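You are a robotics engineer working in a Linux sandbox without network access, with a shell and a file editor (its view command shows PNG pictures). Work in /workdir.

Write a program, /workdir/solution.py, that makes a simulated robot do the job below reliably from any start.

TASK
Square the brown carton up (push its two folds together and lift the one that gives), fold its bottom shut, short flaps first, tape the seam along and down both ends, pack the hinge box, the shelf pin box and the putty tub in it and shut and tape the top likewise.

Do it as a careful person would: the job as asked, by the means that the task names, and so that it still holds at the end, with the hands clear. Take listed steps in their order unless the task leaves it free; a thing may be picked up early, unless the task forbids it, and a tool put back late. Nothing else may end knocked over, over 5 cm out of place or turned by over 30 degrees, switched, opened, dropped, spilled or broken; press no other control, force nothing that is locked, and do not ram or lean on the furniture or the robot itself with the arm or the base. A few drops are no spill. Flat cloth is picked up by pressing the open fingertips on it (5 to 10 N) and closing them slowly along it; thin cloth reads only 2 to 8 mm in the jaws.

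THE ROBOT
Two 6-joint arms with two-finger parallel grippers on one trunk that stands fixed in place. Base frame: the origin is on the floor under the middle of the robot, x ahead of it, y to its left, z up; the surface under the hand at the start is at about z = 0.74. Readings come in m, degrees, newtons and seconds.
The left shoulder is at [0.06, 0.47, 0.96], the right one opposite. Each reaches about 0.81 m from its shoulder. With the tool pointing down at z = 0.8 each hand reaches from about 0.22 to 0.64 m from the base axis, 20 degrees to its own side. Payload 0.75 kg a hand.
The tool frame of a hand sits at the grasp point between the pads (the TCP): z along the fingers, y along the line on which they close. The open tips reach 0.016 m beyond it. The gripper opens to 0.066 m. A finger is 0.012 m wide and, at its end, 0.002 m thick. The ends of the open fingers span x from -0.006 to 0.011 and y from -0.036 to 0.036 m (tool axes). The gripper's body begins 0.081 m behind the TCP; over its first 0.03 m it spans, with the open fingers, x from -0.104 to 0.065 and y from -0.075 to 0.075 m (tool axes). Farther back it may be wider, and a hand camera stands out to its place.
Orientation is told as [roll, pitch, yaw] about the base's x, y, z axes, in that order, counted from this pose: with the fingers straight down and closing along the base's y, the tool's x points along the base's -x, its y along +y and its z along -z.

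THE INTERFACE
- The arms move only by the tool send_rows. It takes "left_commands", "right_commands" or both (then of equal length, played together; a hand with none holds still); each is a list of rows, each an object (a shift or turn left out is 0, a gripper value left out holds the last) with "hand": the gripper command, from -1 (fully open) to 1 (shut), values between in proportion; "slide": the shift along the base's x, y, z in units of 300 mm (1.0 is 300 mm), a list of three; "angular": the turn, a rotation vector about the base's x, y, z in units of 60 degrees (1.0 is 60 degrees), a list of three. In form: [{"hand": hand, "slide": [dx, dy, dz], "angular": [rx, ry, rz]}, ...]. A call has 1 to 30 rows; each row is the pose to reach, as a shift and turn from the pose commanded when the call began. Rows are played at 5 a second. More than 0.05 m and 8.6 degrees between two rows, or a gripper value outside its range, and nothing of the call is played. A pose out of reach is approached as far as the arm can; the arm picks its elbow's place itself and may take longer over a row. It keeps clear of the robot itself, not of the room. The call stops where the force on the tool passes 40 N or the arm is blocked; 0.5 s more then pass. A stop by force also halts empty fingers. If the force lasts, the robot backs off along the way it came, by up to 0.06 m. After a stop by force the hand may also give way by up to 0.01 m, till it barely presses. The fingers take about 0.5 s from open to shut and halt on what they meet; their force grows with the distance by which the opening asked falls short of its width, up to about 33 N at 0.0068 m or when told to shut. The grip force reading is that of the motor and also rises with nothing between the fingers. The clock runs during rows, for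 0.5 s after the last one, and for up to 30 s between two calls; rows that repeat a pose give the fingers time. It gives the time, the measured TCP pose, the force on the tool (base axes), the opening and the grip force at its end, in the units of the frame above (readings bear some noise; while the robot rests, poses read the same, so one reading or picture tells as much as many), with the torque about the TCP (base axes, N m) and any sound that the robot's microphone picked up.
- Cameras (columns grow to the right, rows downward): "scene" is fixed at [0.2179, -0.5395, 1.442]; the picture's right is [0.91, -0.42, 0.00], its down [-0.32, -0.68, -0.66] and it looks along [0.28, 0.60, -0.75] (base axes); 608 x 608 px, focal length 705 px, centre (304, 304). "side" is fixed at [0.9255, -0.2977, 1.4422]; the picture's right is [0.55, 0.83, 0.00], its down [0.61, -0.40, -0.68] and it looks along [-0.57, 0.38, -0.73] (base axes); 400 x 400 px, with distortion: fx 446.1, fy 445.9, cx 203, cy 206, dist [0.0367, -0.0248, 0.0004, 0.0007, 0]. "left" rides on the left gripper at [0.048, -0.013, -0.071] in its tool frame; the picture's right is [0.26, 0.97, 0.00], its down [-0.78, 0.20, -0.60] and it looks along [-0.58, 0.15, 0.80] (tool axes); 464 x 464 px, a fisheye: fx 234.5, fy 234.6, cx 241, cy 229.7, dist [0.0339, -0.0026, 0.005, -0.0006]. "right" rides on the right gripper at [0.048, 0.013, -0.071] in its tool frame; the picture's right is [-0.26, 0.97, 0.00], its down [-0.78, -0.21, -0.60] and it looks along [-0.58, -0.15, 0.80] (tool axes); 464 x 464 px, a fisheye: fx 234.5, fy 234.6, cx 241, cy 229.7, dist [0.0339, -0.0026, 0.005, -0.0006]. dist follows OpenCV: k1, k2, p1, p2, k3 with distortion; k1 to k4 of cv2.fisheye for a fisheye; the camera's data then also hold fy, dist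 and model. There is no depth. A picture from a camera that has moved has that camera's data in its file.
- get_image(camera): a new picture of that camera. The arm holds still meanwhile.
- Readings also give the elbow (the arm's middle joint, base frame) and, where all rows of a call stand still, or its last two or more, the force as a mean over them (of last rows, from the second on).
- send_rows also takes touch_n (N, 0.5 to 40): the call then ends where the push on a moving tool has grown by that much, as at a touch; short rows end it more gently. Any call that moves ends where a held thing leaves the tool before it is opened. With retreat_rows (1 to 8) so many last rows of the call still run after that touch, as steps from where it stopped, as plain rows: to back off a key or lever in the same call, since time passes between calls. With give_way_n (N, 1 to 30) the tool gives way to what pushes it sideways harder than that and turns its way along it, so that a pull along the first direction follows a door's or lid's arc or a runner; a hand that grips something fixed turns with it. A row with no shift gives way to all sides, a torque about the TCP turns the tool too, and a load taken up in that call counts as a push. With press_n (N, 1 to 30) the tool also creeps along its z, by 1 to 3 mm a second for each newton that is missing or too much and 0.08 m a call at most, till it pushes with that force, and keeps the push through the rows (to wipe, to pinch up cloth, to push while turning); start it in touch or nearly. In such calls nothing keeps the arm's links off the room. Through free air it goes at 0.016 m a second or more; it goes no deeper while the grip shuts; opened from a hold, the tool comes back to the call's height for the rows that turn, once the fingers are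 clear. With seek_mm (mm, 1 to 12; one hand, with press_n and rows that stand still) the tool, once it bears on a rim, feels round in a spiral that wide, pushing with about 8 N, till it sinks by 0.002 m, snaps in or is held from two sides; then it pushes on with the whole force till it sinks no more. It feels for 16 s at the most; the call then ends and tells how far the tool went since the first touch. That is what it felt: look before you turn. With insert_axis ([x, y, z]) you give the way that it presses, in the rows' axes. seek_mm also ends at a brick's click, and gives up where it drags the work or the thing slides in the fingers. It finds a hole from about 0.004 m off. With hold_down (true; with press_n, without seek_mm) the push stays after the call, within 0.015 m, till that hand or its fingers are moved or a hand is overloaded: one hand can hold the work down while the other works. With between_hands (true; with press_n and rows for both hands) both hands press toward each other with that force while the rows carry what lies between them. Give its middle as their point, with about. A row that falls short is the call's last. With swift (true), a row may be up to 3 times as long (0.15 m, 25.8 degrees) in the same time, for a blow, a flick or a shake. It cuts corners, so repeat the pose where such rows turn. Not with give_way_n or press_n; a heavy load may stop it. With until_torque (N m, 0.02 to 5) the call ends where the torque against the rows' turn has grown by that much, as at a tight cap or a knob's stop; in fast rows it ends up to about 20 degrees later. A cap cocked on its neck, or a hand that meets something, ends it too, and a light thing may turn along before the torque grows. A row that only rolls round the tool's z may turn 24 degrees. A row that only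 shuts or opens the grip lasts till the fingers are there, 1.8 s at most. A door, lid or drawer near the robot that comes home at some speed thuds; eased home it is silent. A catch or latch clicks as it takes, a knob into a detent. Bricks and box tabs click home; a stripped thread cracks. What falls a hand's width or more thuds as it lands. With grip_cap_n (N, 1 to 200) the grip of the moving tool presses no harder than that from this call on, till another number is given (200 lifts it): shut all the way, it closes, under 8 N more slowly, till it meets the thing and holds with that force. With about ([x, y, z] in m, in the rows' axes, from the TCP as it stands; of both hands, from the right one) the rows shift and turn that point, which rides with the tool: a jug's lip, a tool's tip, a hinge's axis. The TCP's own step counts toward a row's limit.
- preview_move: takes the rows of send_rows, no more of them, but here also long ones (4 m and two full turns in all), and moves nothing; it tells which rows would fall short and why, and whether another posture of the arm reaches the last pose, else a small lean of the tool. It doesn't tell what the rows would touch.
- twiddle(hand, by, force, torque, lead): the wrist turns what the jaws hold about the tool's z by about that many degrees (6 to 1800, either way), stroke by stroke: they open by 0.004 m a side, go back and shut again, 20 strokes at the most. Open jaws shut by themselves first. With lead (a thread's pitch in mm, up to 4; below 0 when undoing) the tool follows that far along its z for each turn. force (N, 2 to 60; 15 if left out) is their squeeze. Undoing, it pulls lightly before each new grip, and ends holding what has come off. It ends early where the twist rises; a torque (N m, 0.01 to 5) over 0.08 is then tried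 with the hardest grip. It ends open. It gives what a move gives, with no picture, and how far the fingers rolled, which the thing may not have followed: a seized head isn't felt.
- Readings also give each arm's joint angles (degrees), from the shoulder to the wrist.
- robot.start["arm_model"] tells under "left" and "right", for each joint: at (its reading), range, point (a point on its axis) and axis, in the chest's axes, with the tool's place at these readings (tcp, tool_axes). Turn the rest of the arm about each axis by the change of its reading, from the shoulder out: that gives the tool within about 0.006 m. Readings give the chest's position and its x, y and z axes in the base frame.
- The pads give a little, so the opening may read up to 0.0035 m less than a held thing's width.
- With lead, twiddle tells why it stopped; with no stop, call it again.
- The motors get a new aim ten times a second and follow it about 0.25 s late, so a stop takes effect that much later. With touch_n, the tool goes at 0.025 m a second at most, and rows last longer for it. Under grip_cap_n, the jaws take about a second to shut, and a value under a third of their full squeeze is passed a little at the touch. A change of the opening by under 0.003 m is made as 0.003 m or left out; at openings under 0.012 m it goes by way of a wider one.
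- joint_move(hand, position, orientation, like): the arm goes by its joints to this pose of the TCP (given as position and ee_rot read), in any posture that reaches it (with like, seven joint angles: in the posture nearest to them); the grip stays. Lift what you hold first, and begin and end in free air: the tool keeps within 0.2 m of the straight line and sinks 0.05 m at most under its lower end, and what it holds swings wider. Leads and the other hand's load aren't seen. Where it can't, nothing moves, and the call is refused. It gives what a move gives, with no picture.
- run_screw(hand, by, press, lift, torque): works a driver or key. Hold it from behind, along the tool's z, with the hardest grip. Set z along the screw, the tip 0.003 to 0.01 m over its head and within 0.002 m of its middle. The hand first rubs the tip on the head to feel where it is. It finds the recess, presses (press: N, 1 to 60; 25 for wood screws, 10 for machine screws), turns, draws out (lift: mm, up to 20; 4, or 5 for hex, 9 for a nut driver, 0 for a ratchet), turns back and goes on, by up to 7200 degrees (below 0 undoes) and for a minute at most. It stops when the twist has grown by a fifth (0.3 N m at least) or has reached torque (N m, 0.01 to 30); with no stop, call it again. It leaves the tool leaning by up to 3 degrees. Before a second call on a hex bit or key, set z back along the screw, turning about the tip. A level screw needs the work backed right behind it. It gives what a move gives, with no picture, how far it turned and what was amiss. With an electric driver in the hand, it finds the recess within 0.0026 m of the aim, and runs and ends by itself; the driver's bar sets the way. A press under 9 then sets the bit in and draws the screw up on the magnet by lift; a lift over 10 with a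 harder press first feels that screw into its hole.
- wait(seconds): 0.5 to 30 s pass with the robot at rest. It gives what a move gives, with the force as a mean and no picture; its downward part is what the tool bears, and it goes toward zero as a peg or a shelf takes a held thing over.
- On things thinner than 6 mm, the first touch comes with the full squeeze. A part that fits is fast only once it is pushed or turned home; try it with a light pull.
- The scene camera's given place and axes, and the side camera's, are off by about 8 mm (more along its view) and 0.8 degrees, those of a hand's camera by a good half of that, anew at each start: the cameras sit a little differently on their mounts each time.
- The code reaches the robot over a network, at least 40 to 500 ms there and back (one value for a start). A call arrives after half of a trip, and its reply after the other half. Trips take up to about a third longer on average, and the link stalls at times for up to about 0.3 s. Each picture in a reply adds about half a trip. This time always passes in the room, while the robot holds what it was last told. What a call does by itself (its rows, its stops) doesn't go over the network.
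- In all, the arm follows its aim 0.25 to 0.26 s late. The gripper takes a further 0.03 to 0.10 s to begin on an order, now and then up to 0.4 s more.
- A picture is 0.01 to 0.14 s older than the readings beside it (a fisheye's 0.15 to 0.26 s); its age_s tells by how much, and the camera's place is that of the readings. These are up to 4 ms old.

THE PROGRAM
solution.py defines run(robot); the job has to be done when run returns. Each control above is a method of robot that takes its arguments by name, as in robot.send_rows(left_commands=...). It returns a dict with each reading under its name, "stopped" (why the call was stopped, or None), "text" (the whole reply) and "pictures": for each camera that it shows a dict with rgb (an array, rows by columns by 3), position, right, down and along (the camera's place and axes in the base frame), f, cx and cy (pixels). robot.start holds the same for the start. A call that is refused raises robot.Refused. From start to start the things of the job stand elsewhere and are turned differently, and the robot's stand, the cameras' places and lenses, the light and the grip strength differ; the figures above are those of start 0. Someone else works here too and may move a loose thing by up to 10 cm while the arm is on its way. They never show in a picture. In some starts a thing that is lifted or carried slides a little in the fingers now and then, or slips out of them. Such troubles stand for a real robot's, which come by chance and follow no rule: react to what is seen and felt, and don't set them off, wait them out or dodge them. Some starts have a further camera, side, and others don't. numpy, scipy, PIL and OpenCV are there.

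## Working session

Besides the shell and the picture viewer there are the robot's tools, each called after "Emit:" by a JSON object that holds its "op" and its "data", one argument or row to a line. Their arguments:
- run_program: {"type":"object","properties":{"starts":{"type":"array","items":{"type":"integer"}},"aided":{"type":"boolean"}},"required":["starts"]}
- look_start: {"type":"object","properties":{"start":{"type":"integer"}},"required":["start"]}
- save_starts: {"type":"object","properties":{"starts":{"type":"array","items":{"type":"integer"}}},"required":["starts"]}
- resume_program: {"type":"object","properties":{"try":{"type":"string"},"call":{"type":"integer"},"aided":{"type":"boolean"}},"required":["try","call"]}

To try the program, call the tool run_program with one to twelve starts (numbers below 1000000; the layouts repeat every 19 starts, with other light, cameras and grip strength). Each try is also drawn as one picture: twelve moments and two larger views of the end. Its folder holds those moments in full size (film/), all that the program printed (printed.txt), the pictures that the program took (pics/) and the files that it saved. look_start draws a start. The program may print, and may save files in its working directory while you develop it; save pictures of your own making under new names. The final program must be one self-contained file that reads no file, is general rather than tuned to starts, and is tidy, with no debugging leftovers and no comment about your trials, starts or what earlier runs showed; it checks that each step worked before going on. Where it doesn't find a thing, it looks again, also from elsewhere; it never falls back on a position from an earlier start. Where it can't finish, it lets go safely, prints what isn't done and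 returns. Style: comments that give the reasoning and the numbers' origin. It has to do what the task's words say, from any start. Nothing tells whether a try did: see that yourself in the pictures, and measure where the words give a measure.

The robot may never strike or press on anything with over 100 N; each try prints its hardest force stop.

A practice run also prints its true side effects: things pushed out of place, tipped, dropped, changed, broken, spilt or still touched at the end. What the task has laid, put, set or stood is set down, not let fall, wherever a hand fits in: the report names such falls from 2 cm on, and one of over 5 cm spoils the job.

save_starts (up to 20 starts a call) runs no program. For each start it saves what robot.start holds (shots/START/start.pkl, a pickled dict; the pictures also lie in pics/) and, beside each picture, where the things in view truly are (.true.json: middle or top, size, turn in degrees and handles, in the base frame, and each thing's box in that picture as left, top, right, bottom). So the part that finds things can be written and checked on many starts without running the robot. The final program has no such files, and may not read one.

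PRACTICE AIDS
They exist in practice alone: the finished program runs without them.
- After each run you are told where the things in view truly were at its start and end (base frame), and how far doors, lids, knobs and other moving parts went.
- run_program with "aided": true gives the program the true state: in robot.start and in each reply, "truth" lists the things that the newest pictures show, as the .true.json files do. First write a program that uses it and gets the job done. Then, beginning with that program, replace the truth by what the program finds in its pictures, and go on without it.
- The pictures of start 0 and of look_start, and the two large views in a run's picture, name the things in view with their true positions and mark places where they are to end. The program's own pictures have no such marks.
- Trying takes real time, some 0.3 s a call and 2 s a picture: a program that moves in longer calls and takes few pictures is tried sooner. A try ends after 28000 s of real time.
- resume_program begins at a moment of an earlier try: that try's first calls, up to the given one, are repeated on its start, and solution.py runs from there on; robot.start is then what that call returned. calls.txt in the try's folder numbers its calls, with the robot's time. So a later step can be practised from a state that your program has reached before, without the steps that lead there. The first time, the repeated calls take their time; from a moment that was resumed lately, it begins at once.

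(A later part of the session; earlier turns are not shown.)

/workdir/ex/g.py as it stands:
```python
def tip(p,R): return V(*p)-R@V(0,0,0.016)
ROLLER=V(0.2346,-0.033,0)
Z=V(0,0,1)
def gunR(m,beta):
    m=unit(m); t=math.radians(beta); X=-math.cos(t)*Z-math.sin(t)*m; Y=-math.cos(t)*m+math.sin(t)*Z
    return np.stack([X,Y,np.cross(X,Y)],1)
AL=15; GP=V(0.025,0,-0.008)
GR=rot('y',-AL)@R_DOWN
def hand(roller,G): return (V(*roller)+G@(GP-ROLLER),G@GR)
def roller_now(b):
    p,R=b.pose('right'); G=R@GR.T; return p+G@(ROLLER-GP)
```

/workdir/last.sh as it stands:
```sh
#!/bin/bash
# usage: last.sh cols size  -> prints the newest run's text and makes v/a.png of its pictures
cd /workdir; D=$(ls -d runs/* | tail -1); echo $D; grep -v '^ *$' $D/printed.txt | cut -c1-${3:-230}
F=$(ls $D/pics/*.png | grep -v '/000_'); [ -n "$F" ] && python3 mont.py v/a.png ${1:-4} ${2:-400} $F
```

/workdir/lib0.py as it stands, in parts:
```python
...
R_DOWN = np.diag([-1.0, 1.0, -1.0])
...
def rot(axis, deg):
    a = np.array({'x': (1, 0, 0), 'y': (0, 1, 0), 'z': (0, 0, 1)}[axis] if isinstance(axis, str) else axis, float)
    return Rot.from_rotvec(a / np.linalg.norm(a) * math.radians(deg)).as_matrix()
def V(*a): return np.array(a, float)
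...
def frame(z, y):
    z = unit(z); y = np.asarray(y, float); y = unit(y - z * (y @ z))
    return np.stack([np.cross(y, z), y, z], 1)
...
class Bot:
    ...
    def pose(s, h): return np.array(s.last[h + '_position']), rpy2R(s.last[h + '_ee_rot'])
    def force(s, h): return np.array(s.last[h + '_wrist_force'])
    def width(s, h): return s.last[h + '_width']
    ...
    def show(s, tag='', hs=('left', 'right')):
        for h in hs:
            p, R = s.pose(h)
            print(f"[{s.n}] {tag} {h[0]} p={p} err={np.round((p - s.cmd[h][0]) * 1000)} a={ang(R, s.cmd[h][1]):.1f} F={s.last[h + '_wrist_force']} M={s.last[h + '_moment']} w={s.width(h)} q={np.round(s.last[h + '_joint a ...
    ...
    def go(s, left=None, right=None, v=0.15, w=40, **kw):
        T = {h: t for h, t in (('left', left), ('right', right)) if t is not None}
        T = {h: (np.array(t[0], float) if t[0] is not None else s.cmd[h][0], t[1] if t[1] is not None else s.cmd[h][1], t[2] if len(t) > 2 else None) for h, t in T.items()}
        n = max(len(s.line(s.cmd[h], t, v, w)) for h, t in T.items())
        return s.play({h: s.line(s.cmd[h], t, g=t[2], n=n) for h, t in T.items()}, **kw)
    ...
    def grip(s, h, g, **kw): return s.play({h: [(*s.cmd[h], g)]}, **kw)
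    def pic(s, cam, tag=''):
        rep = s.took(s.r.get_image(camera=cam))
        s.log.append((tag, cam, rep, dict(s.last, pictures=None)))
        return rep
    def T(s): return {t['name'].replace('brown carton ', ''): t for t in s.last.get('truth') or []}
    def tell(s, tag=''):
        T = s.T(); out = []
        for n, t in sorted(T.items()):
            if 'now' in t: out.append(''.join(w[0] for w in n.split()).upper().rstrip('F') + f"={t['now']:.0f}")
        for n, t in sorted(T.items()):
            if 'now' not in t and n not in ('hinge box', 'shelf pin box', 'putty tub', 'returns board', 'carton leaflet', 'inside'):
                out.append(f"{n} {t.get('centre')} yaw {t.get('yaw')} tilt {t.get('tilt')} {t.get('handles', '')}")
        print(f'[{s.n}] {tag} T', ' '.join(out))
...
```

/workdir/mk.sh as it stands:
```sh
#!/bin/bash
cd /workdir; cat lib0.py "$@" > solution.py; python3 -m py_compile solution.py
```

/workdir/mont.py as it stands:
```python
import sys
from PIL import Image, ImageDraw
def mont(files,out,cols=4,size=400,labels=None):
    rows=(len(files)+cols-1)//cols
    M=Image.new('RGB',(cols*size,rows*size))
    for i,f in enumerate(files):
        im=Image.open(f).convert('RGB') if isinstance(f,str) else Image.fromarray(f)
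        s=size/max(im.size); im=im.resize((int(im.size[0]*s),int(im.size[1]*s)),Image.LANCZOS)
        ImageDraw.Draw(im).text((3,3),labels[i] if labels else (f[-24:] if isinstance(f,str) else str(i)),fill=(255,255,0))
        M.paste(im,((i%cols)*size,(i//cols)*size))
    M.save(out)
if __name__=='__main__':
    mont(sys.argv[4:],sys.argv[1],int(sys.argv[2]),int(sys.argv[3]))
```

```bash
cd /workdir; ./last.sh 3 520
```

```text
runs/004_start0
[2]  r p=[ 0.3237 -0.3553  0.767 ] err=[-1. -0.  9.] a=1.3 F=[-1.1, 0.6, 0.8] M=[0.0, -0.05, 0.06] w=0.066 q=[ 25  13   0 146 -23   7  36]
   KEY left_mean force : [-3.42, 4.1, 0.88]
   KEY right_mean force : [-0.47, 0.31, 2.66]
[3]  r p=[ 0.3239 -0.3557  0.7666] err=[-1. -0.  9.] a=1.2 F=[0.1, -1.1, 4.6] M=[0.02, 0.33, -0.1] w=0.022 q=[ 25  13   0 146 -25   7  39]
[4]  T BB=0 BT=0 BW=178 FB=0 FT=0 LB=0 LT=0 LW=2 RT=-0 brown carton [0.38, -0.095, 0.742] yaw 90.0 tilt 0  red tape gun [0.385, -0.327, 0.769] yaw 10.0 tilt 0 [[0.295, -0.36, 0.769]]
[5] up r p=[ 0.3144 -0.3607  0.834 ] err=[-10.  -5.  -4.] a=1.7 F=[0.5, 0.8, -8.4] M=[-0.11, 0.1, 0.03] w=0.0218 q=[ 25  -3   0 144  -6  25  19]
[6]  T BB=0 BT=0 BW=178 FB=0 FT=0 LB=0 LT=0 LW=2 RT=-0 brown carton [0.38, -0.095, 0.742] yaw 90.0 tilt 0  red tape gun [0.374, -0.329, 0.815] yaw 13.0 tilt 19 [[0.292, -0.365, 0.846]]
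[7] up r p=[ 0.3207 -0.361   0.9527] err=[-4. -6. -5.] a=1.7 F=[2.3, 1.6, -7.5] M=[-0.12, 0.17, 0.03] w=0.0217 q=[ 24 -19   0 132  -3  54  14]
[7]  T BB=0 BT=0 BW=178 FB=0 FT=0 LB=0 LT=0 LW=2 RT=-0 brown carton [0.38, -0.095, 0.742] yaw 90.0 tilt 0  red tape gun [0.37, -0.334, 0.905] yaw 12.0 tilt 47 [[0.311, -0.364, 0.974]]
[8]  l p=[0.3806 0.0996 0.7664] err=[ 1. -0. 14.] a=1.0 F=[-3.0, 4.3, 17.0] M=[-0.33, 0.18, -0.11] w=0.0651 q=[49 42  0 84  0 53 49]
[9]  r p=[ 0.4119 -0.1249  1.0268] err=[-2. -3. -1.] a=1.9 F=[-0.2, 1.1, -1.4] M=[-0.23, 0.23, 0.17] w=0.0217 q=[ 25  10   0 114  97  54  28]
[11]  T BB=0 BT=0 BW=178 FB=0 FT=0 LB=0 LT=0 LW=2 RT=0 brown carton [0.38, -0.097, 0.746] yaw 90.0 tilt 2  red tape gun [0.451, -0.075, 0.985] yaw 64.0 tilt 126 [[0.404, -0.141, 1.036]]
[ 0.4846 -0.1385  0.8278]
[12] 0.79 r p=[ 0.4139 -0.1237  0.9871] err=[ 0. -2. -1.] a=2.4 F=[0.1, -0.7, -0.9] M=[-0.42, 0.18, -0.07] w=0.0217 q=[ 26  15   0 117 102  55  19]
[ 0.4852 -0.1379  0.7876]
[13] 0.77 r p=[ 0.4123 -0.124   0.9671] err=[-1. -2. -1.] a=2.4 F=[-0.3, -0.1, -0.5] M=[-0.42, 0.21, -0.06] w=0.0217 q=[ 26  17   0 118 105  56  15]
[ 0.4833 -0.1381  0.7675]
[14] 0.76 r p=[ 0.4121 -0.1238  0.9577] err=[-2. -2. -0.] a=2.3 F=[0.5, 0.4, -1.7] M=[-0.41, 0.19, -0.06] w=0.0217 q=[ 26  19   0 118 106  56  13]
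[ 0.4832 -0.1376  0.7581]
[15] 0.75 r p=[ 0.4119 -0.124   0.9473] err=[-2. -2. -1.] a=2.3 F=[-0.5, -0.2, -1.1] M=[-0.43, 0.18, -0.04] w=0.0217 q=[ 26  20   0 118 107  57  11]
[ 0.483  -0.1378  0.7477]
[16] 0.74 r p=[ 0.4115 -0.1239  0.9382] err=[-2. -2.  0.] a=2.2 F=[0.9, 1.1, -0.6] M=[-0.44, 0.2, -0.03] w=0.0217 q=[ 26  22   0 119 108  58   9]
[ 0.4823 -0.1374  0.7385]
[16]  T BB=0 BT=0 BW=178 FB=0 FT=0 LB=0 LT=0 LW=2 RT=0 brown carton [0.38, -0.097, 0.746] yaw 90.0 tilt 2  red tape gun [0.45, -0.074, 0.898] yaw 64.0 tilt 127 [[0.402, -0.139, 0.949]]
[18] 0.47 r p=[ 0.3939 -0.1241  0.9281] err=[  0.  -2. -10.] a=3.0 F=[4.9, 2.2, -7.8] M=[-0.07, 0.1, 0.02] w=0.0217 q=[ 27  21   0 122 111  58   6]
[ 0.462  -0.1386  0.7275]
[19] 0.44 r p=[ 0.3623 -0.125   0.9285] err=[ -1.  -3. -10.] a=3.3 F=[5.4, 2.0, -9.0] M=[-0.09, 0.22, 0.17] w=0.0217 q=[ 29  18   0 128 114  57   3]
[ 0.429  -0.1396  0.7274]
[20] 0.4 r p=[ 0.3217 -0.1237  0.93  ] err=[-2. -2. -8.] a=3.3 F=[4.1, 2.3, -9.9] M=[-0.15, 0.24, 0.16] w=0.0217 q=[ 34  13   0 136 120  56  -1]
[ 0.3886 -0.1388  0.7291]
[21] 0.36 r p=[ 0.2817 -0.1245  0.9315] err=[-2. -3. -7.] a=3.2 F=[3.9, 1.8, -8.9] M=[-0.17, 0.18, 0.1] w=0.0217 q=[ 39   9   0 143 127  56  -6]
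[ 0.3493 -0.1398  0.7308]
[21]  T BB=0 BT=0 BW=178 FB=-0 FT=-0 LB=0 LT=0 LW=2 RT=0 brown carton [0.38, -0.097, 0.746] yaw 90.0 tilt 2  red tape gun [0.32, -0.075, 0.893] yaw 64.0 tilt 127 [[0.273, -0.14, 0.944]]
[24] 0.36 r p=[ 0.2636 -0.1255  0.989 ] err=[-0. -4. -9.] a=3.1 F=[2.4, 2.4, -9.6] M=[-0.11, 0.25, 0.04] w=0.0217 q=[ 41  -5   0 143 121  47   7]
[ 0.3324 -0.1416  0.7888]
[26]  T BB=0 BT=0 BW=178 FB=-0 FT=-0 LB=0 LT=0 LW=2 RT=0 brown carton [0.38, -0.097, 0.746] yaw 90.0 tilt 2  red tape gun [0.302, -0.077, 0.95] yaw 64.0 tilt 126 [[0.255, -0.141, 1.001]]
```

View /workdir/v/a.png

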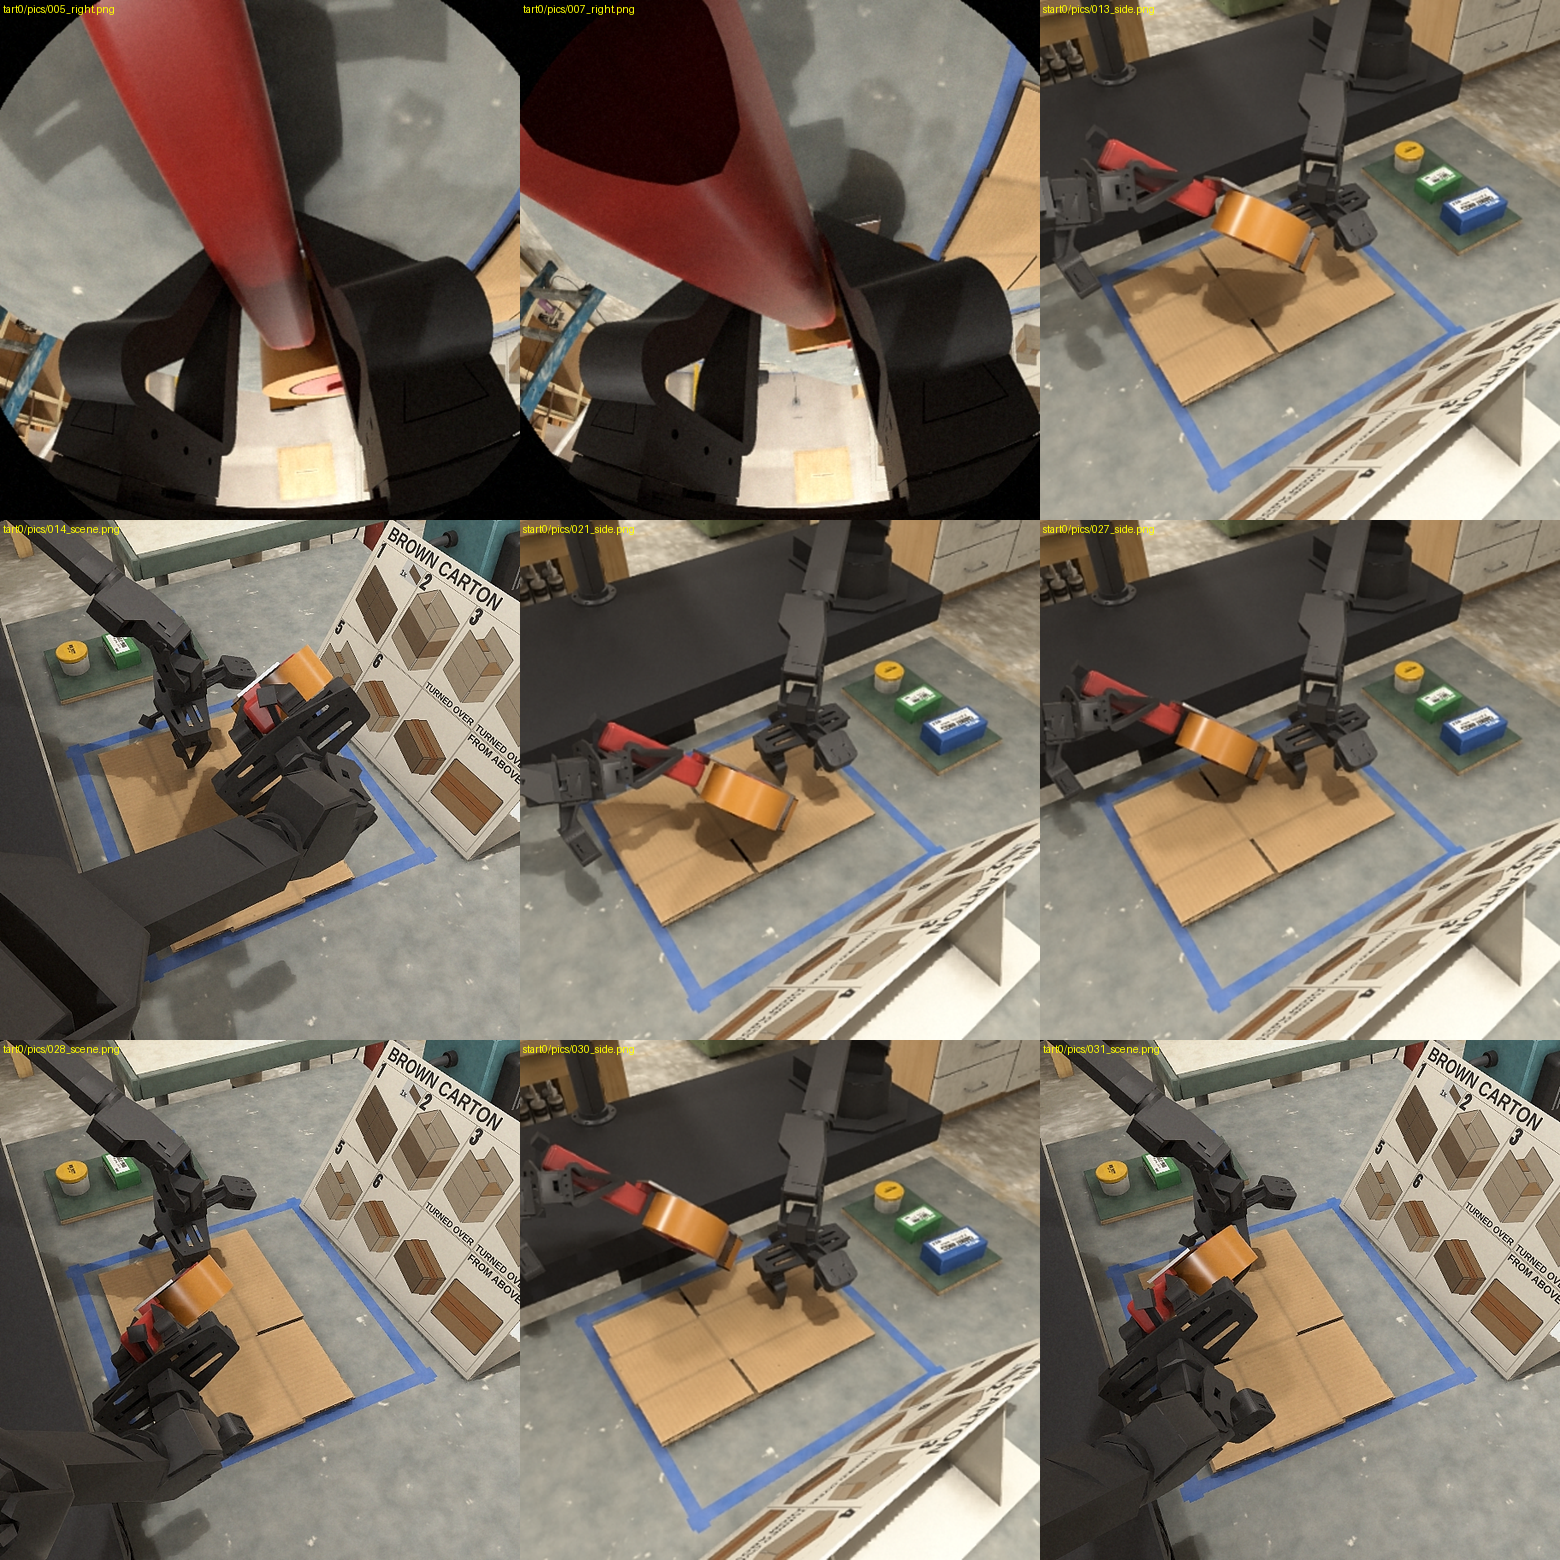

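```bash
cd /workdir; cat >> ex/g.py <<'E'
from scipy.optimize import least_squares
def gun_true(b):
    t=b.T().get('red tape gun')
    if t is None: return None
    G0=b.pose('right')[1]@GR.T; c=np.array(t['centre']); h=np.array(t['handles'][0])
    def res(x):
        G=Rot.from_rotvec(x).as_matrix()@G0
        dy=(math.degrees(math.atan2(G[1,0],G[0,0]))-t['yaw']+180)%360-180
        return np.r_[(G@V(0.0931,0.0176,0)-(c-h))*1000, dy*math.hypot(G[0,0],G[1,0])*1.5, (math.degrees(math.acos(np.clip(G[2,2],-1,1)))-t['tilt'])*1.5, x*0.3]
    G=Rot.from_rotvec(least_squares(res,np.ones(3)*0.01).x).as_matrix()@G0
    return (h+c-G@V(0.0931,0.0176,0))/2,G
def recal(b):
    global GR,GP
    o,G=gun_true(b); p,R=b.pose('right'); GR=G.T@R; GP=G.T@(p-o); print('GP',GP,'tool z',GR[:,2],'tool y',GR[:,1])
def rt(b,tag=''):
    g=gun_true(b); print(f'[{b.n}]',tag,'roller read',roller_now(b),'true',None if g is None else g[0]+g[1]@ROLLER,'axis',None if g is None else g[1][:,2].round(2),'F',b.force('right'),'M',b.last['right_moment'],'w',b.width('right'))
E
cat > ex/e3.py <<'E'
def main(b):
    G=rot('z',11); R=G@GR; p=V(0.296,-0.366,0.769)+G@V(0.04,0,-0.008)+V(0.004,0.003,-0.010)
    b.go(right=(p+V(0,0,0.10),R,-0.5),left=(V(0.38,0.1,0.85),R_DOWN,-1))
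    b.go(right=(p,R),v=0.08); b.show('',['right'])
    b.grip('right',1); b.show('',['right']); b.tell(); recal(b)
    b.go(right=(p+V(0,0,0.08),R),v=0.05); b.show('up',['right']); b.tell(); recal(b)
    b.go(right=(p+V(0,0,0.2),R),v=0.05); b.show('up',['right']); b.tell(); recal(b)
    b.go(left=(V(0.38,0.0,0.757),rot('z',-90)@R_DOWN),v=0.08); b.show('',['left'])
    m=V(-1,0,0); G=gunR(m,30); y=-0.15
    b.go(right=hand((0.49,y,0.83),G)); b.show('',['right']); recal(b)
    b.go(right=hand((0.49,y,0.80),G)); b.show('',['right']); recal(b)
    for z in (0.78,0.77,0.76,0.75,0.745):
        b.go(right=hand((0.49,y,z),G),v=0.05); rt(b,z)
    b.tell(); b.pic('side')
    for x in (0.47,0.44,0.40,0.38):
        b.go(right=hand((x,y,0.75),G),v=0.05); rt(b,x)
    b.tell(); b.pic('side'); b.pic('left'); b.pic('right')
    b.go(right=hand((0.36,y,0.80),G),v=0.05); rt(b)
    b.pic('side'); b.pic('left'); b.tell()
E
./mk.sh ex/g.py ex/e3.py
```

```text
(no output)
```

Emit:
{"op": "run_program", "data": {
  "starts": [0],
  "aided": true
}}

```text
start 0: the program ran to its end; ended at 38 s after 24 calls; force stops 0; side effects: return carton back is still touched; carton tape gun is still touched; picture: runs/005_start0/film.png
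truly, at the start (base frame, m): brown carton middle [0.38, -0.095, 0.742], turned 90.0 degrees; hinge box middle [0.45, 0.378, 0.77], turned -94.0 degrees; brown carton inside top [0.425, -0.095, 0.818], turned 90.0 degrees; shelf pin box middle [0.36, 0.38, 0.767], turned -86.0 degrees; putty tub middle [0.275, 0.381, 0.772], turned -91.0 degrees; brown carton front top flap middle [0.291, -0.095, 0.742], turned to 0.0 degrees (shut 90.0, open 0.0); brown carton back top flap middle [0.291, 0.055, 0.751], turned to 0.0 degrees (shut 90.0, open 0.0); brown carton left top flap middle [0.295, -0.13, 0.748], turned to 0.0 degrees (shut 90.0, open 0.0); brown carton back wall middle [0.38, 0.055, 0.751], turned to 178.0 degrees (shut 90.0, open 0.0); brown carton left wall middle [0.38, -0.13, 0.748], turned to 2.0 degrees (shut 90.0, open 0.0); returns board middle [0.365, 0.379, 0.746], turned -91.0 degrees; brown carton right top flap middle [0.295, 0.09, 0.744], turned to -0.0 degrees (shut 90.0, open 0.0); brown carton left bottom flap middle [0.465, -0.13, 0.748], turned to 0.0 degrees (shut 90.0, open 0.0); brown carton front bottom flap middle [0.469, -0.095, 0.742], turned to 0.0 degrees (shut 90.0, open 0.0); brown carton back bottom flap middle [0.469, 0.055, 0.751], turned to 0.0 degrees (shut 90.0, open 0.0); red tape gun middle [0.384, -0.331, 0.769], turned 11.0 degrees
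truly, at the end (base frame, m): brown carton middle [0.31, -0.05, 0.744], turned 42.0 degrees; hinge box middle [0.45, 0.378, 0.77], turned -94.0 degrees; brown carton inside top [0.34, -0.082, 0.82], turned 42.0 degrees; shelf pin box middle [0.36, 0.38, 0.767], turned -86.0 degrees; putty tub middle [0.275, 0.381, 0.772], turned -91.0 degrees; brown carton back wall middle [0.421, 0.051, 0.75], turned to 178.0 degrees (shut 90.0, open 0.0); red tape gun middle [0.332, -0.16, 0.942], turned -12.0 degrees; brown carton back bottom flap middle [0.48, -0.015, 0.75], turned to 0.0 degrees (shut 90.0, open 0.0); brown carton back top flap middle [0.361, 0.117, 0.75], turned to 0.0 degrees (shut 90.0, open 0.0); brown carton right bottom flap middle [0.504, 0.011, 0.743], turned to 0.0 degrees (shut 90.0, open 0.0); brown carton front bottom flap middle [0.369, -0.116, 0.744], turned to -0.0 degrees (shut 90.0, open 0.0); brown carton left wall middle [0.284, -0.073, 0.751], turned to 2.0 degrees (shut 90.0, open 0.0); brown carton front top flap middle [0.25, 0.016, 0.744], turned to 0.0 degrees (shut 90.0, open 0.0); brown carton left bottom flap middle [0.34, -0.136, 0.75], turned to 0.4 degrees (shut 90.0, open 0.0); brown carton left top flap middle [0.227, -0.01, 0.751], turned to 0.0 degrees (shut 90.0, open 0.0); carton leaflet middle [0.735, -0.024, 0.873], turned -84.0 degrees
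truly, parts that move: brown carton front top flap turns from 90 (shut) to 0 (open) degrees: 0 at the start, 0 to 0 on the way, 0 at the end; brown carton back top flap turns from 90 (shut) to 0 (open) degrees: 0 at the start, 0 to 0 on the way, 0 at the end; brown carton left top flap turns from 90 (shut) to 0 (open) degrees: 0 at the start, 0 to 0 on the way, 0 at the end; brown carton back wall turns from 90 (shut) to 0 (open) degrees: 178 at the start, 178 to 178 on the way, 178 at the end; brown carton left wall turns from 90 (shut) to 0 (open) degrees: 2 at the start, 2 to 2 on the way, 2 at the end; brown carton right top flap turns from 90 (shut) to 0 (open) degrees: -0 at the start, -0 to -0 on the way, 0 at the end; brown carton left bottom flap turns from 90 (shut) to 0 (open) degrees: 0 at the start, 0 to 0.4 on the way, 0.4 at the end; brown carton front bottom flap turns from 90 (shut) to 0 (open) degrees: 0 at the start, 0 to 0 on the way, -0 at the end
```

```bash
cd /workdir; ./last.sh 3 520
```

```text
runs/005_start0
[2]  r p=[ 0.3389 -0.3558  0.7602] err=[-0. -0.  9.] a=1.0 F=[0.4, 1.2, 1.7] M=[-0.11, 0.1, -0.05] w=0.05 q=[ 24  16   0 143 -22   7  34]
   KEY left_mean force : [-3.43, 4.11, 0.88]
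   KEY right_mean force : [-0.62, 0.69, 5.76]
[3]  r p=[ 0.3388 -0.3557  0.7597] err=[-0. -0.  9.] a=1.4 F=[-1.3, -0.4, 7.4] M=[-0.41, -0.01, -0.07] w=0.0216 q=[ 24  16   0 143 -19   6  31]
[3]  T BB=0 BT=0 BW=178 FB=0 FT=0 LB=0 LT=0 LW=2 RT=-0 brown carton [0.38, -0.095, 0.742] yaw 90.0 tilt 0  red tape gun [0.384, -0.329, 0.769] yaw 10.0 tilt 0 [[0.295, -0.362, 0.769]]
GP [ 0.0441 -0.0011 -0.0093] tool z [ 0.265   0.0282 -0.9638] tool y [-0.0269  0.9994  0.0219]
[4] up r p=[ 0.3288 -0.3607  0.8264] err=[-10.  -5.  -5.] a=1.8 F=[1.1, 0.2, -8.6] M=[-0.1, 0.13, 0.05] w=0.0216 q=[ 24   1   0 142  -6  24  17]
[4]  T BB=0 BT=0 BW=178 FB=0 FT=0 LB=0 LT=0 LW=2 RT=-0 brown carton [0.38, -0.095, 0.742] yaw 90.0 tilt 0  red tape gun [0.375, -0.331, 0.818] yaw 12.0 tilt 21 [[0.294, -0.366, 0.852]]
GP [ 0.042  -0.0011 -0.0117] tool z [ 0.5577  0.0686 -0.8272] tool y [0.0036 0.9964 0.085 ]
[5] up r p=[ 0.3336 -0.3592  0.9467] err=[-6. -4. -4.] a=2.0 F=[1.6, 0.3, -7.4] M=[-0.08, 0.14, 0.02] w=0.0216 q=[ 24 -16   0 130  -3  53  14]
[5]  T BB=0 BT=0 BW=178 FB=0 FT=0 LB=0 LT=0 LW=2 RT=-0 brown carton [0.38, -0.095, 0.742] yaw 90.0 tilt 0  red tape gun [0.38, -0.332, 0.939] yaw 11.0 tilt 21 [[0.298, -0.366, 0.973]]
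GP [ 0.0431  0.0004 -0.0117] tool z [ 0.5583  0.0465 -0.8283] tool y [-0.0083  0.9987  0.0505]
[6]  l p=[0.3881 0.0075 0.7677] err=[ 8.  8. 11.] a=2.0 F=[-6.4, 10.9, 13.4] M=[0.01, -0.45, 0.19] w=0.0655 q=[ 54  58   0  53   1  70 -34]
[7]  r p=[ 0.4207 -0.1411  1.0119] err=[-2. -3. -1.] a=1.7 F=[-1.0, -0.2, -1.9] M=[0.02, 0.23, 0.17] w=0.0216 q=[ 29   4   0 116  82  34  44]
GP [ 0.0444  0.0025 -0.0072] tool z [ 0.5529  0.0944 -0.8279] tool y [-0.0047  0.9939  0.1102]
[8]  r p=[ 0.4231 -0.1454  0.9829] err=[-3. -3.  0.] a=2.1 F=[0.4, -0.5, -1.2] M=[0.1, 0.23, 0.17] w=0.0216 q=[ 29   6   0 120  97  32  30]
GP [ 0.0452  0.0021 -0.006 ] tool z [ 0.5627  0.0923 -0.8215] tool y [-0.0023  0.9939  0.1101]
[9] 0.78 roller read [ 0.4836 -0.1547  0.7786] true [ 0.4837 -0.1548  0.7785] axis [-0.05 -1.   -0.  ] F [ 0.6 -0.4 -1.6] M [0.05, 0.2, 0.05] w 0.0216
[10] 0.77 roller read [ 0.4841 -0.1558  0.7696] true [ 0.4845 -0.1552  0.7701] axis [-0.05 -1.    0.  ] F [ 1.   0.6 -1.4] M [-0.1, 0.18, -0.07] w 0.0216
[11] 0.76 roller read [ 0.4868 -0.156   0.7617] true [ 0.4857 -0.1553  0.762 ] axis [-0.05 -1.    0.  ] F [0.  0.3 0. ] M [-0.14, 0.07, -0.08] w 0.0216
[12] 0.75 roller read [ 0.4946 -0.1599  0.7556] true [ 0.4951 -0.1592  0.7567] axis [-0.03 -1.    0.02] F [2.  0.2 0.6] M [-0.22, -0.19, -0.04] w 0.0216
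[13] 0.745 roller read [ 0.4948 -0.1597  0.7512] true [ 0.4951 -0.1592  0.7517] axis [-0.03 -1.    0.02] F [0.6 0.7 1.6] M [-0.23, -0.14, -0.09] w 0.0216
[13]  T BB=0 BT=0 BW=178 FB=0 FT=0 LB=0 LT=0 LW=2 RT=0 brown carton [0.366, -0.107, 0.742] yaw 79.0 tilt 0  red tape gun [0.466, -0.156, 0.899] yaw -3.0 tilt 89 [[0.403, -0.153, 0.97]]
[15] 0.47 roller read [ 0.4795 -0.1658  0.7479] true [ 0.4917 -0.1642  0.7532] axis [-0.04 -1.    0.02] F [ 7.1  0.7 -4.9] M [0.02, -0.5, 0.09] w 0.0216
[16] 0.44 roller read [ 0.445  -0.1642  0.746 ] true [ 0.4574 -0.1716  0.753 ] axis [-0.07 -1.    0.05] F [ 6.8  1.3 -4.8] M [0.01, -0.33, 0.07] w 0.0216
[17] 0.4 roller read [ 0.4029 -0.1635  0.7453] true [ 0.4154 -0.1745  0.7528] axis [-0.09 -0.99  0.07] F [ 6.4  1.8 -6.7] M [0.08, -0.17, 0.06] w 0.0215
[18] 0.38 roller read [ 0.3803 -0.1624  0.7446] true [ 0.3952 -0.1735  0.7532] axis [-0.08 -0.99  0.07] F [ 5.4  2.  -6.3] M [-0.03, -0.06, 0.02] w 0.0215
[18]  T BB=0 BT=0 BW=178 FB=-0 FT=0 LB=0 LT=0 LW=2 RT=0 brown carton [0.31, -0.051, 0.743] yaw 43.0 tilt 1  red tape gun [0.358, -0.16, 0.898] yaw -11.0 tilt 86 [[0.291, -0.15, 0.965]]
[22]  roller read [ 0.3503 -0.162   0.7875] true [ 0.3616 -0.175   0.795 ] axis [-0.07 -0.99  0.09] F [ 2.1  0.8 -8. ] M [0.24, 0.21, 0.03] w 0.0215
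[24]  T BB=0 BT=0 BW=178 FB=-0 FT=0 LB=0 LT=0 LW=2 RB=0 brown carton [0.31, -0.05, 0.744] yaw 42.0 tilt 1  red tape gun [0.331, -0.16, 0.941] yaw -12.0 tilt 85 [[0.267, -0.149, 1.011]]
```

View /workdir/v/a.png

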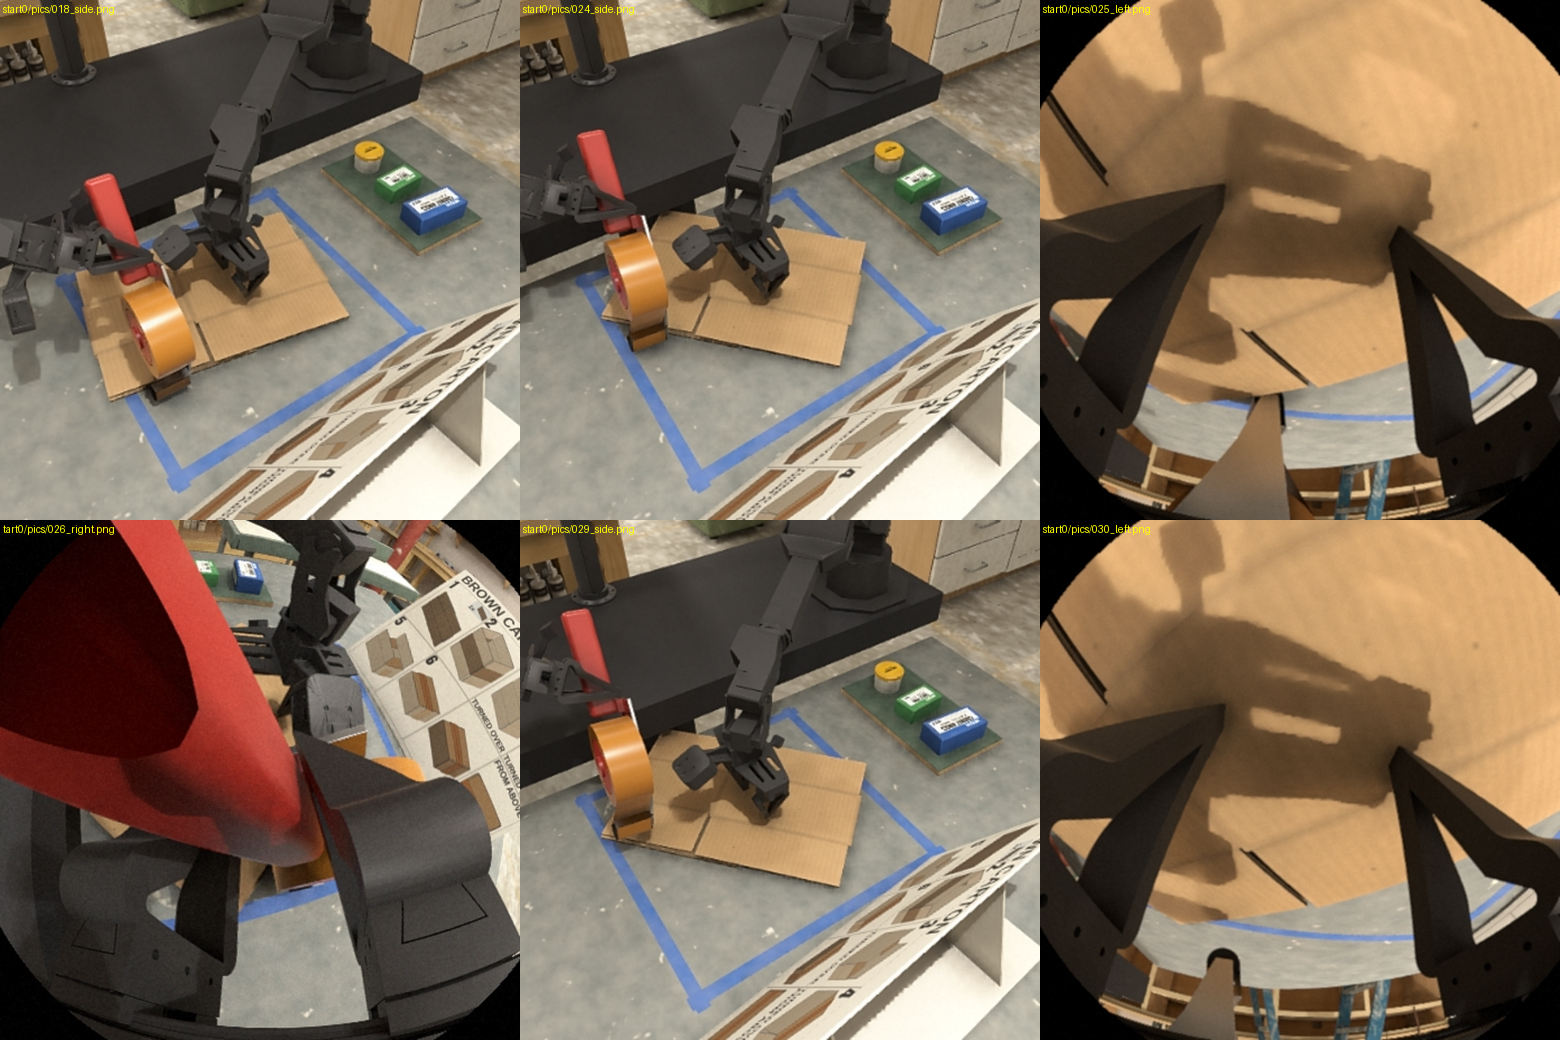

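```bash
cd /workdir; cat > ex/e4.py <<'E'
def main(b):
    global GR
    GR=rot('y',-34)@R_DOWN
    recal(b)
    b.go(left=(V(0.38,0.0,0.79),rot('z',-90)@R_DOWN,-1),v=0.08)
    b.go(left=(V(0.44,-0.0,0.79),R_DOWN),v=0.08)
    b.go(left=(V(0.44,-0.0,0.765),R_DOWN),v=0.08); b.show('',['left'])
    m=V(-1,0,0); G=gunR(m,0); y=-0.12
    b.go(right=hand((0.45,y,0.80),G)); recal(b)
    for z in (0.78,0.76,0.75,0.74):
        b.go(right=hand((0.45,y,z),G),v=0.05); rt(b,z)
    b.tell(); b.pic('side')
    for x in (0.43,0.41,0.39,0.36):
        b.go(right=hand((x,y,0.745),G),v=0.05); rt(b,x); b.tell()
    b.pic('side'); b.pic('left'); b.pic('right')
    b.go(right=hand((0.35,y,0.82),G),v=0.05); rt(b)
    b.pic('side'); b.pic('left'); b.tell()
E
./mk.sh ex/g.py ex/e4.py
```

```text
(no output)
```

Emit:
{"op": "resume_program", "data": {
  "try": "005_start0",
  "call": 8,
  "aided": true
}}

```text
start 0: the program ran to its end; ended at 43 s after 19 calls; force stops 0; side effects: carton tape gun is still touched; picture: runs/006_start0/film.png
truly, at the start (base frame, m): brown carton middle [0.38, -0.095, 0.742], turned 90.0 degrees; hinge box middle [0.45, 0.378, 0.77], turned -94.0 degrees; brown carton inside top [0.425, -0.095, 0.818], turned 90.0 degrees; shelf pin box middle [0.36, 0.38, 0.767], turned -86.0 degrees; putty tub middle [0.275, 0.381, 0.772], turned -91.0 degrees; brown carton front top flap middle [0.291, -0.095, 0.742], turned to 0.0 degrees (shut 90.0, open 0.0); brown carton back top flap middle [0.291, 0.055, 0.751], turned to 0.0 degrees (shut 90.0, open 0.0); brown carton left top flap middle [0.295, -0.13, 0.748], turned to 0.0 degrees (shut 90.0, open 0.0); brown carton back wall middle [0.38, 0.055, 0.751], turned to 178.0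 degrees (shut 90.0, open 0.0); brown carton left wall middle [0.38, -0.13, 0.748], turned to 2.0 degrees (shut 90.0, open 0.0); returns board middle [0.365, 0.379, 0.746], turned -91.0 degrees; brown carton right top flap middle [0.295, 0.09, 0.744], turned to -0.0 degrees (shut 90.0, open 0.0); brown carton left bottom flap middle [0.465, -0.13, 0.748], turned to 0.0 degrees (shut 90.0, open 0.0); brown carton front bottom flap middle [0.469, -0.095, 0.742], turned to 0.0 degrees (shut 90.0, open 0.0); brown carton back bottom flap middle [0.469, 0.055, 0.751], turned to 0.0 degrees (shut 90.0, open 0.0); red tape gun middle [0.384, -0.331, 0.769], turned 11.0 degrees
truly, at the end (base frame, m): brown carton middle [0.327, -0.106, 0.742], turned 70.0 degrees; hinge box middle [0.45, 0.378, 0.77], turned -94.0 degrees; shelf pin box middle [0.36, 0.38, 0.767], turned -86.0 degrees; putty tub middle [0.275, 0.381, 0.772], turned -91.0 degrees; brown carton back bottom flap middle [0.462, 0.004, 0.751], turned to 0.0 degrees (shut 90.0, open 0.0); brown carton right bottom flap middle [0.471, 0.039, 0.744], turned to 0.0 degrees (shut 90.0, open 0.0); brown carton back wall middle [0.379, 0.035, 0.751], turned to 178.0 degrees (shut 90.0, open 0.0); red tape gun middle [0.398, -0.128, 0.948], turned -110.0 degrees; brown carton front bottom flap middle [0.411, -0.137, 0.742], turned to 0.0 degrees (shut 90.0, open 0.0); brown carton back top flap middle [0.295, 0.065, 0.751], turned to 0.0 degrees (shut 90.0, open 0.0); brown carton left bottom flap middle [0.395, -0.168, 0.748], turned to 0.3 degrees (shut 90.0, open 0.0); brown carton left wall middle [0.315, -0.139, 0.748], turned to 2.0 degrees (shut 90.0, open 0.0); brown carton front top flap middle [0.244, -0.076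, 0.742], turned to 0.0 degrees (shut 90.0, open 0.0); brown carton left top flap middle [0.236, -0.11, 0.748], turned to 0.0 degrees (shut 90.0, open 0.0); carton leaflet middle [0.735, -0.024, 0.873], turned -84.0 degrees; returns board middle [0.365, 0.379, 0.746], turned -91.0 degrees
truly, parts that move: brown carton front top flap turns from 90 (shut) to 0 (open) degrees: 0 at the start, 0 to 0 on the way, 0 at the end; brown carton back top flap turns from 90 (shut) to 0 (open) degrees: 0 at the start, 0 to 0 on the way, 0 at the end; brown carton left top flap turns from 90 (shut) to 0 (open) degrees: 0 at the start, 0 to 0 on the way, 0 at the end; brown carton back wall turns from 90 (shut) to 0 (open) degrees: 178 at the start, 178 to 178 on the way, 178 at the end; brown carton left wall turns from 90 (shut) to 0 (open) degrees: 2 at the start, 2 to 2 on the way, 2 at the end; brown carton right top flap turns from 90 (shut) to 0 (open) degrees: -0 at the start, -0 to -0 on the way, 0 at the end; brown carton left bottom flap turns from 90 (shut) to 0 (open) degrees: 0 at the start, 0 to 0.5 on the way, 0.3 at the end; brown carton front bottom flap turns from 90 (shut) to 0 (open) degrees: 0 at the start, 0 to 0 on the way, 0 at the end
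```

```bash
cd /workdir; ./last.sh 3 460
```

```text
runs/006_start0
GP [ 0.0454  0.0021 -0.006 ] tool z [ 0.5627  0.0923 -0.8215] tool y [-0.0023  0.9939  0.1101]
   KEY left hand out of reach, approached as far as the arm can : row 1 (row 1: joint 2 at its end (1 is at the shoulder); short by 0.013 m and 0.0 degrees)
[3]  l p=[ 0.4283 -0.0036  0.7777] err=[-12.  -4.  13.] a=2.2 F=[-0.7, 1.9, 1.3] M=[0.01, 0.09, -0.04] w=0.066 q=[52 70  0 26  0 84 50]
GP [ 0.0419  0.0028 -0.0088] tool z [ 0.5423  0.1087 -0.8331] tool y [-0.0045  0.992   0.1265]
[5] 0.78 roller read [ 0.454  -0.1218  0.7779] true [ 0.4543 -0.1235  0.7774] axis [ 0.03 -1.    0.02] F [ 0.6  0.1 -1.8] M [0.03, 0.14, 0.17] w 0.0215
[6] 0.76 roller read [ 0.4531 -0.1187  0.7641] true [ 0.452  -0.1189  0.7643] axis [-0. -1. -0.] F [ 0.8 -0.5  2.1] M [-0.13, 0.29, 0.2] w 0.0215
[7] 0.75 roller read [ 0.4554 -0.1126  0.7632] true [ 0.4524 -0.1195  0.7643] axis [-0.02 -1.    0.02] F [ 0.8 -0.9  9.6] M [-0.02, 0.44, 0.17] w 0.0216
[8] 0.74 roller read [ 0.4589 -0.1076  0.7621] true [ 0.4516 -0.1165  0.7644] axis [-0.07 -1.    0.02] F [ 2.8  0.2 13.2] M [0.05, 0.47, 0.14] w 0.0216
[8]  T BB=0 BT=0 BW=178 FB=-0 FT=0 LB=0 LT=0 LW=2 RT=0 brown carton [0.36, -0.111, 0.742] yaw 81.0 tilt 0  red tape gun [0.505, -0.117, 0.905] yaw -126.0 tilt 89 [[0.49, -0.114, 0.998]]
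[10] 0.43 roller read [ 0.436  -0.1102  0.7597] true [ 0.425  -0.1298  0.7642] axis [-0.07 -0.99  0.09] F [ 3.7  1.  10.6] M [0.01, 0.59, 0.16] w 0.0218
[10]  T BB=0 BT=0 BW=178 FB=-0 FT=0 LB=0 LT=0 LW=2 RT=0 brown carton [0.36, -0.111, 0.742] yaw 81.0 tilt 0  red tape gun [0.484, -0.122, 0.902] yaw -127.0 tilt 85 [[0.472, -0.113, 0.996]]
[11] 0.41 roller read [ 0.4117 -0.1209  0.738 ] true [ 0.3914 -0.1911  0.7663] axis [-0.13 -0.89  0.44] F [ 5.9  3.2 -2.1] M [-0.04, 0.19, 0.19] w 0.0218
[11]  T BB=0 BT=0 BW=178 FB=0 FT=0 LB=0 LT=0 LW=2 RT=0 brown carton [0.36, -0.111, 0.742] yaw 81.0 tilt 0  red tape gun [0.456, -0.139, 0.891] yaw -103.0 tilt 64 [[0.449, -0.096, 0.976]]
[12] 0.39 roller read [ 0.398  -0.1231  0.7377] true [ 0.3791 -0.1931  0.7654] axis [-0.14 -0.89  0.44] F [ 7.4  3.  -3.2] M [-0.01, 0.0, 0.25] w 0.0218
[12]  T BB=0 BT=0 BW=178 FB=0 FT=0 LB=0 LT=0 LW=2 RT=0 brown carton [0.351, -0.11, 0.742] yaw 78.0 tilt 0  red tape gun [0.44, -0.14, 0.892] yaw -100.0 tilt 64 [[0.43, -0.097, 0.976]]
[13] 0.36 roller read [ 0.367  -0.1251  0.7377] true [ 0.3491 -0.1941  0.7654] axis [-0.14 -0.89  0.44] F [ 7.1  3.1 -4.4] M [0.09, -0.03, 0.24] w 0.0218
[13]  T BB=0 BT=0 BW=178 FB=0 FT=0 LB=0 LT=0 LW=2 RT=0 brown carton [0.329, -0.107, 0.742] yaw 71.0 tilt 0  red tape gun [0.41, -0.141, 0.892] yaw -100.0 tilt 64 [[0.4, -0.098, 0.976]]
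[17]  roller read [ 0.3489 -0.1237  0.804 ] true [ 0.3365 -0.1626  0.8157] axis [ 0.1  -0.97  0.21] F [ 1.3  1.2 -7.5] M [0.13, 0.0, -0.18] w 0.0217
[19]  T BB=0 BT=0 BW=178 FB=0 FT=0 LB=0 LT=0 LW=2 RB=0 brown carton [0.327, -0.106, 0.742] yaw 70.0 tilt 0  red tape gun [0.398, -0.128, 0.948] yaw -110.0 tilt 79 [[0.387, -0.109, 1.041]]
```

View /workdir/v/a.png

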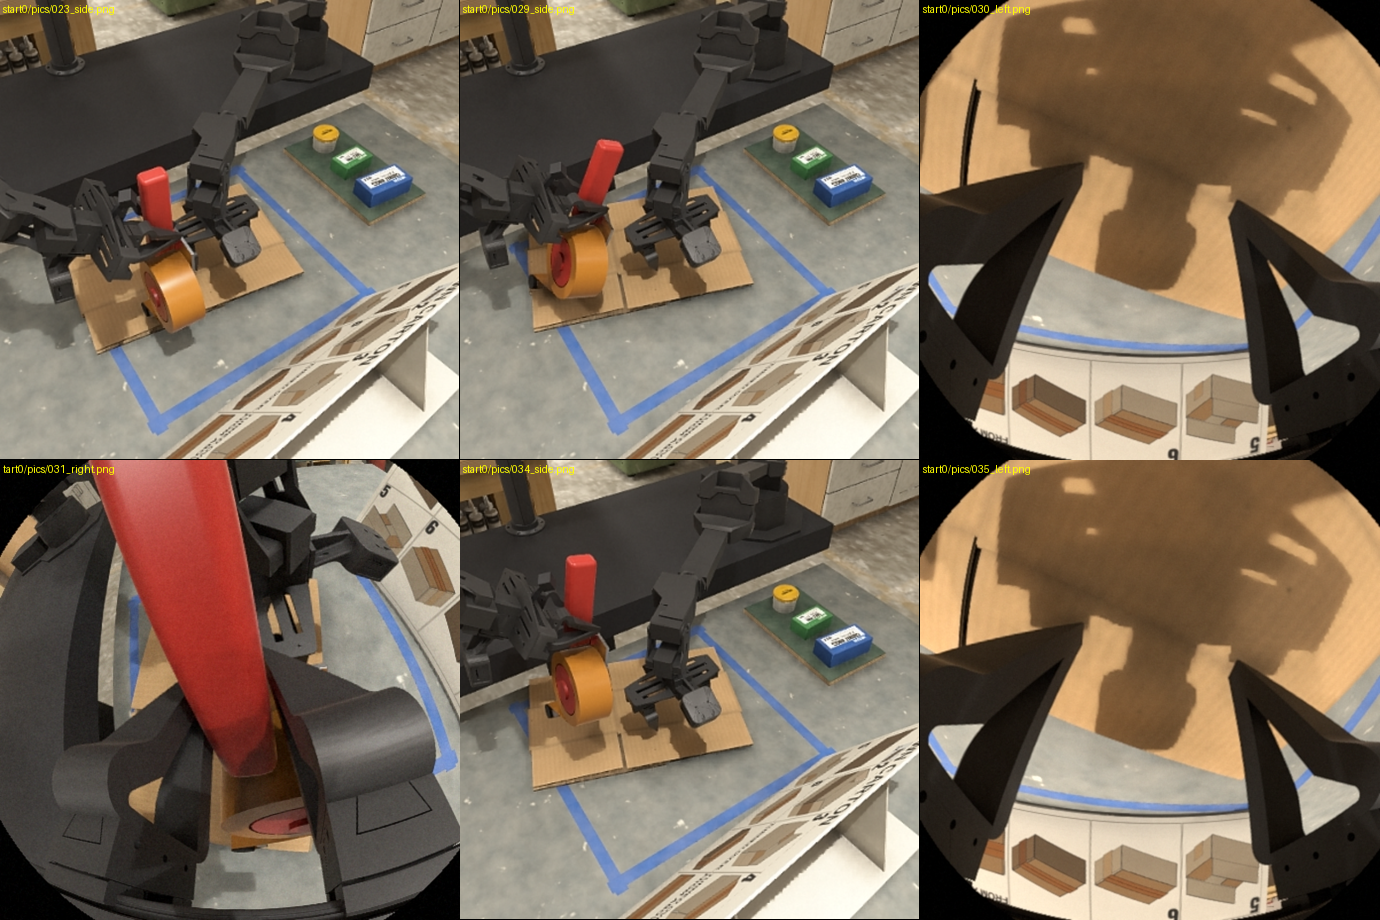

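```bash
cd /workdir
cat > ex/e5.py <<'E'
def main(b):
    # left camera looks along -y and down at the right hand
    Rl=frame((0,-1,-0.0),(1,0,0))
    b.go(left=(V(0.38,0.12,0.93),Rl,-1),right=(V(0.38,-0.10,0.88),R_DOWN,-1)); b.show(); b.pic('left')
    b.go(right=(None,rot('z',90)@R_DOWN,-1)); b.show(); b.pic('left')
    b.go(right=(None,rot('z',-90)@R_DOWN,1)); b.show(); b.pic('left')
    b.go(right=(V(0.38,-0.02,0.88),R_DOWN,1)); b.show(); b.pic('left')
    for g in (1,0.5,0,-0.5,-1):
        b.grip('right',g); b.show('',['right']); b.pic('right')
E
./mk.sh ex/g.py ex/e5.py
```

```text
(no output)
```

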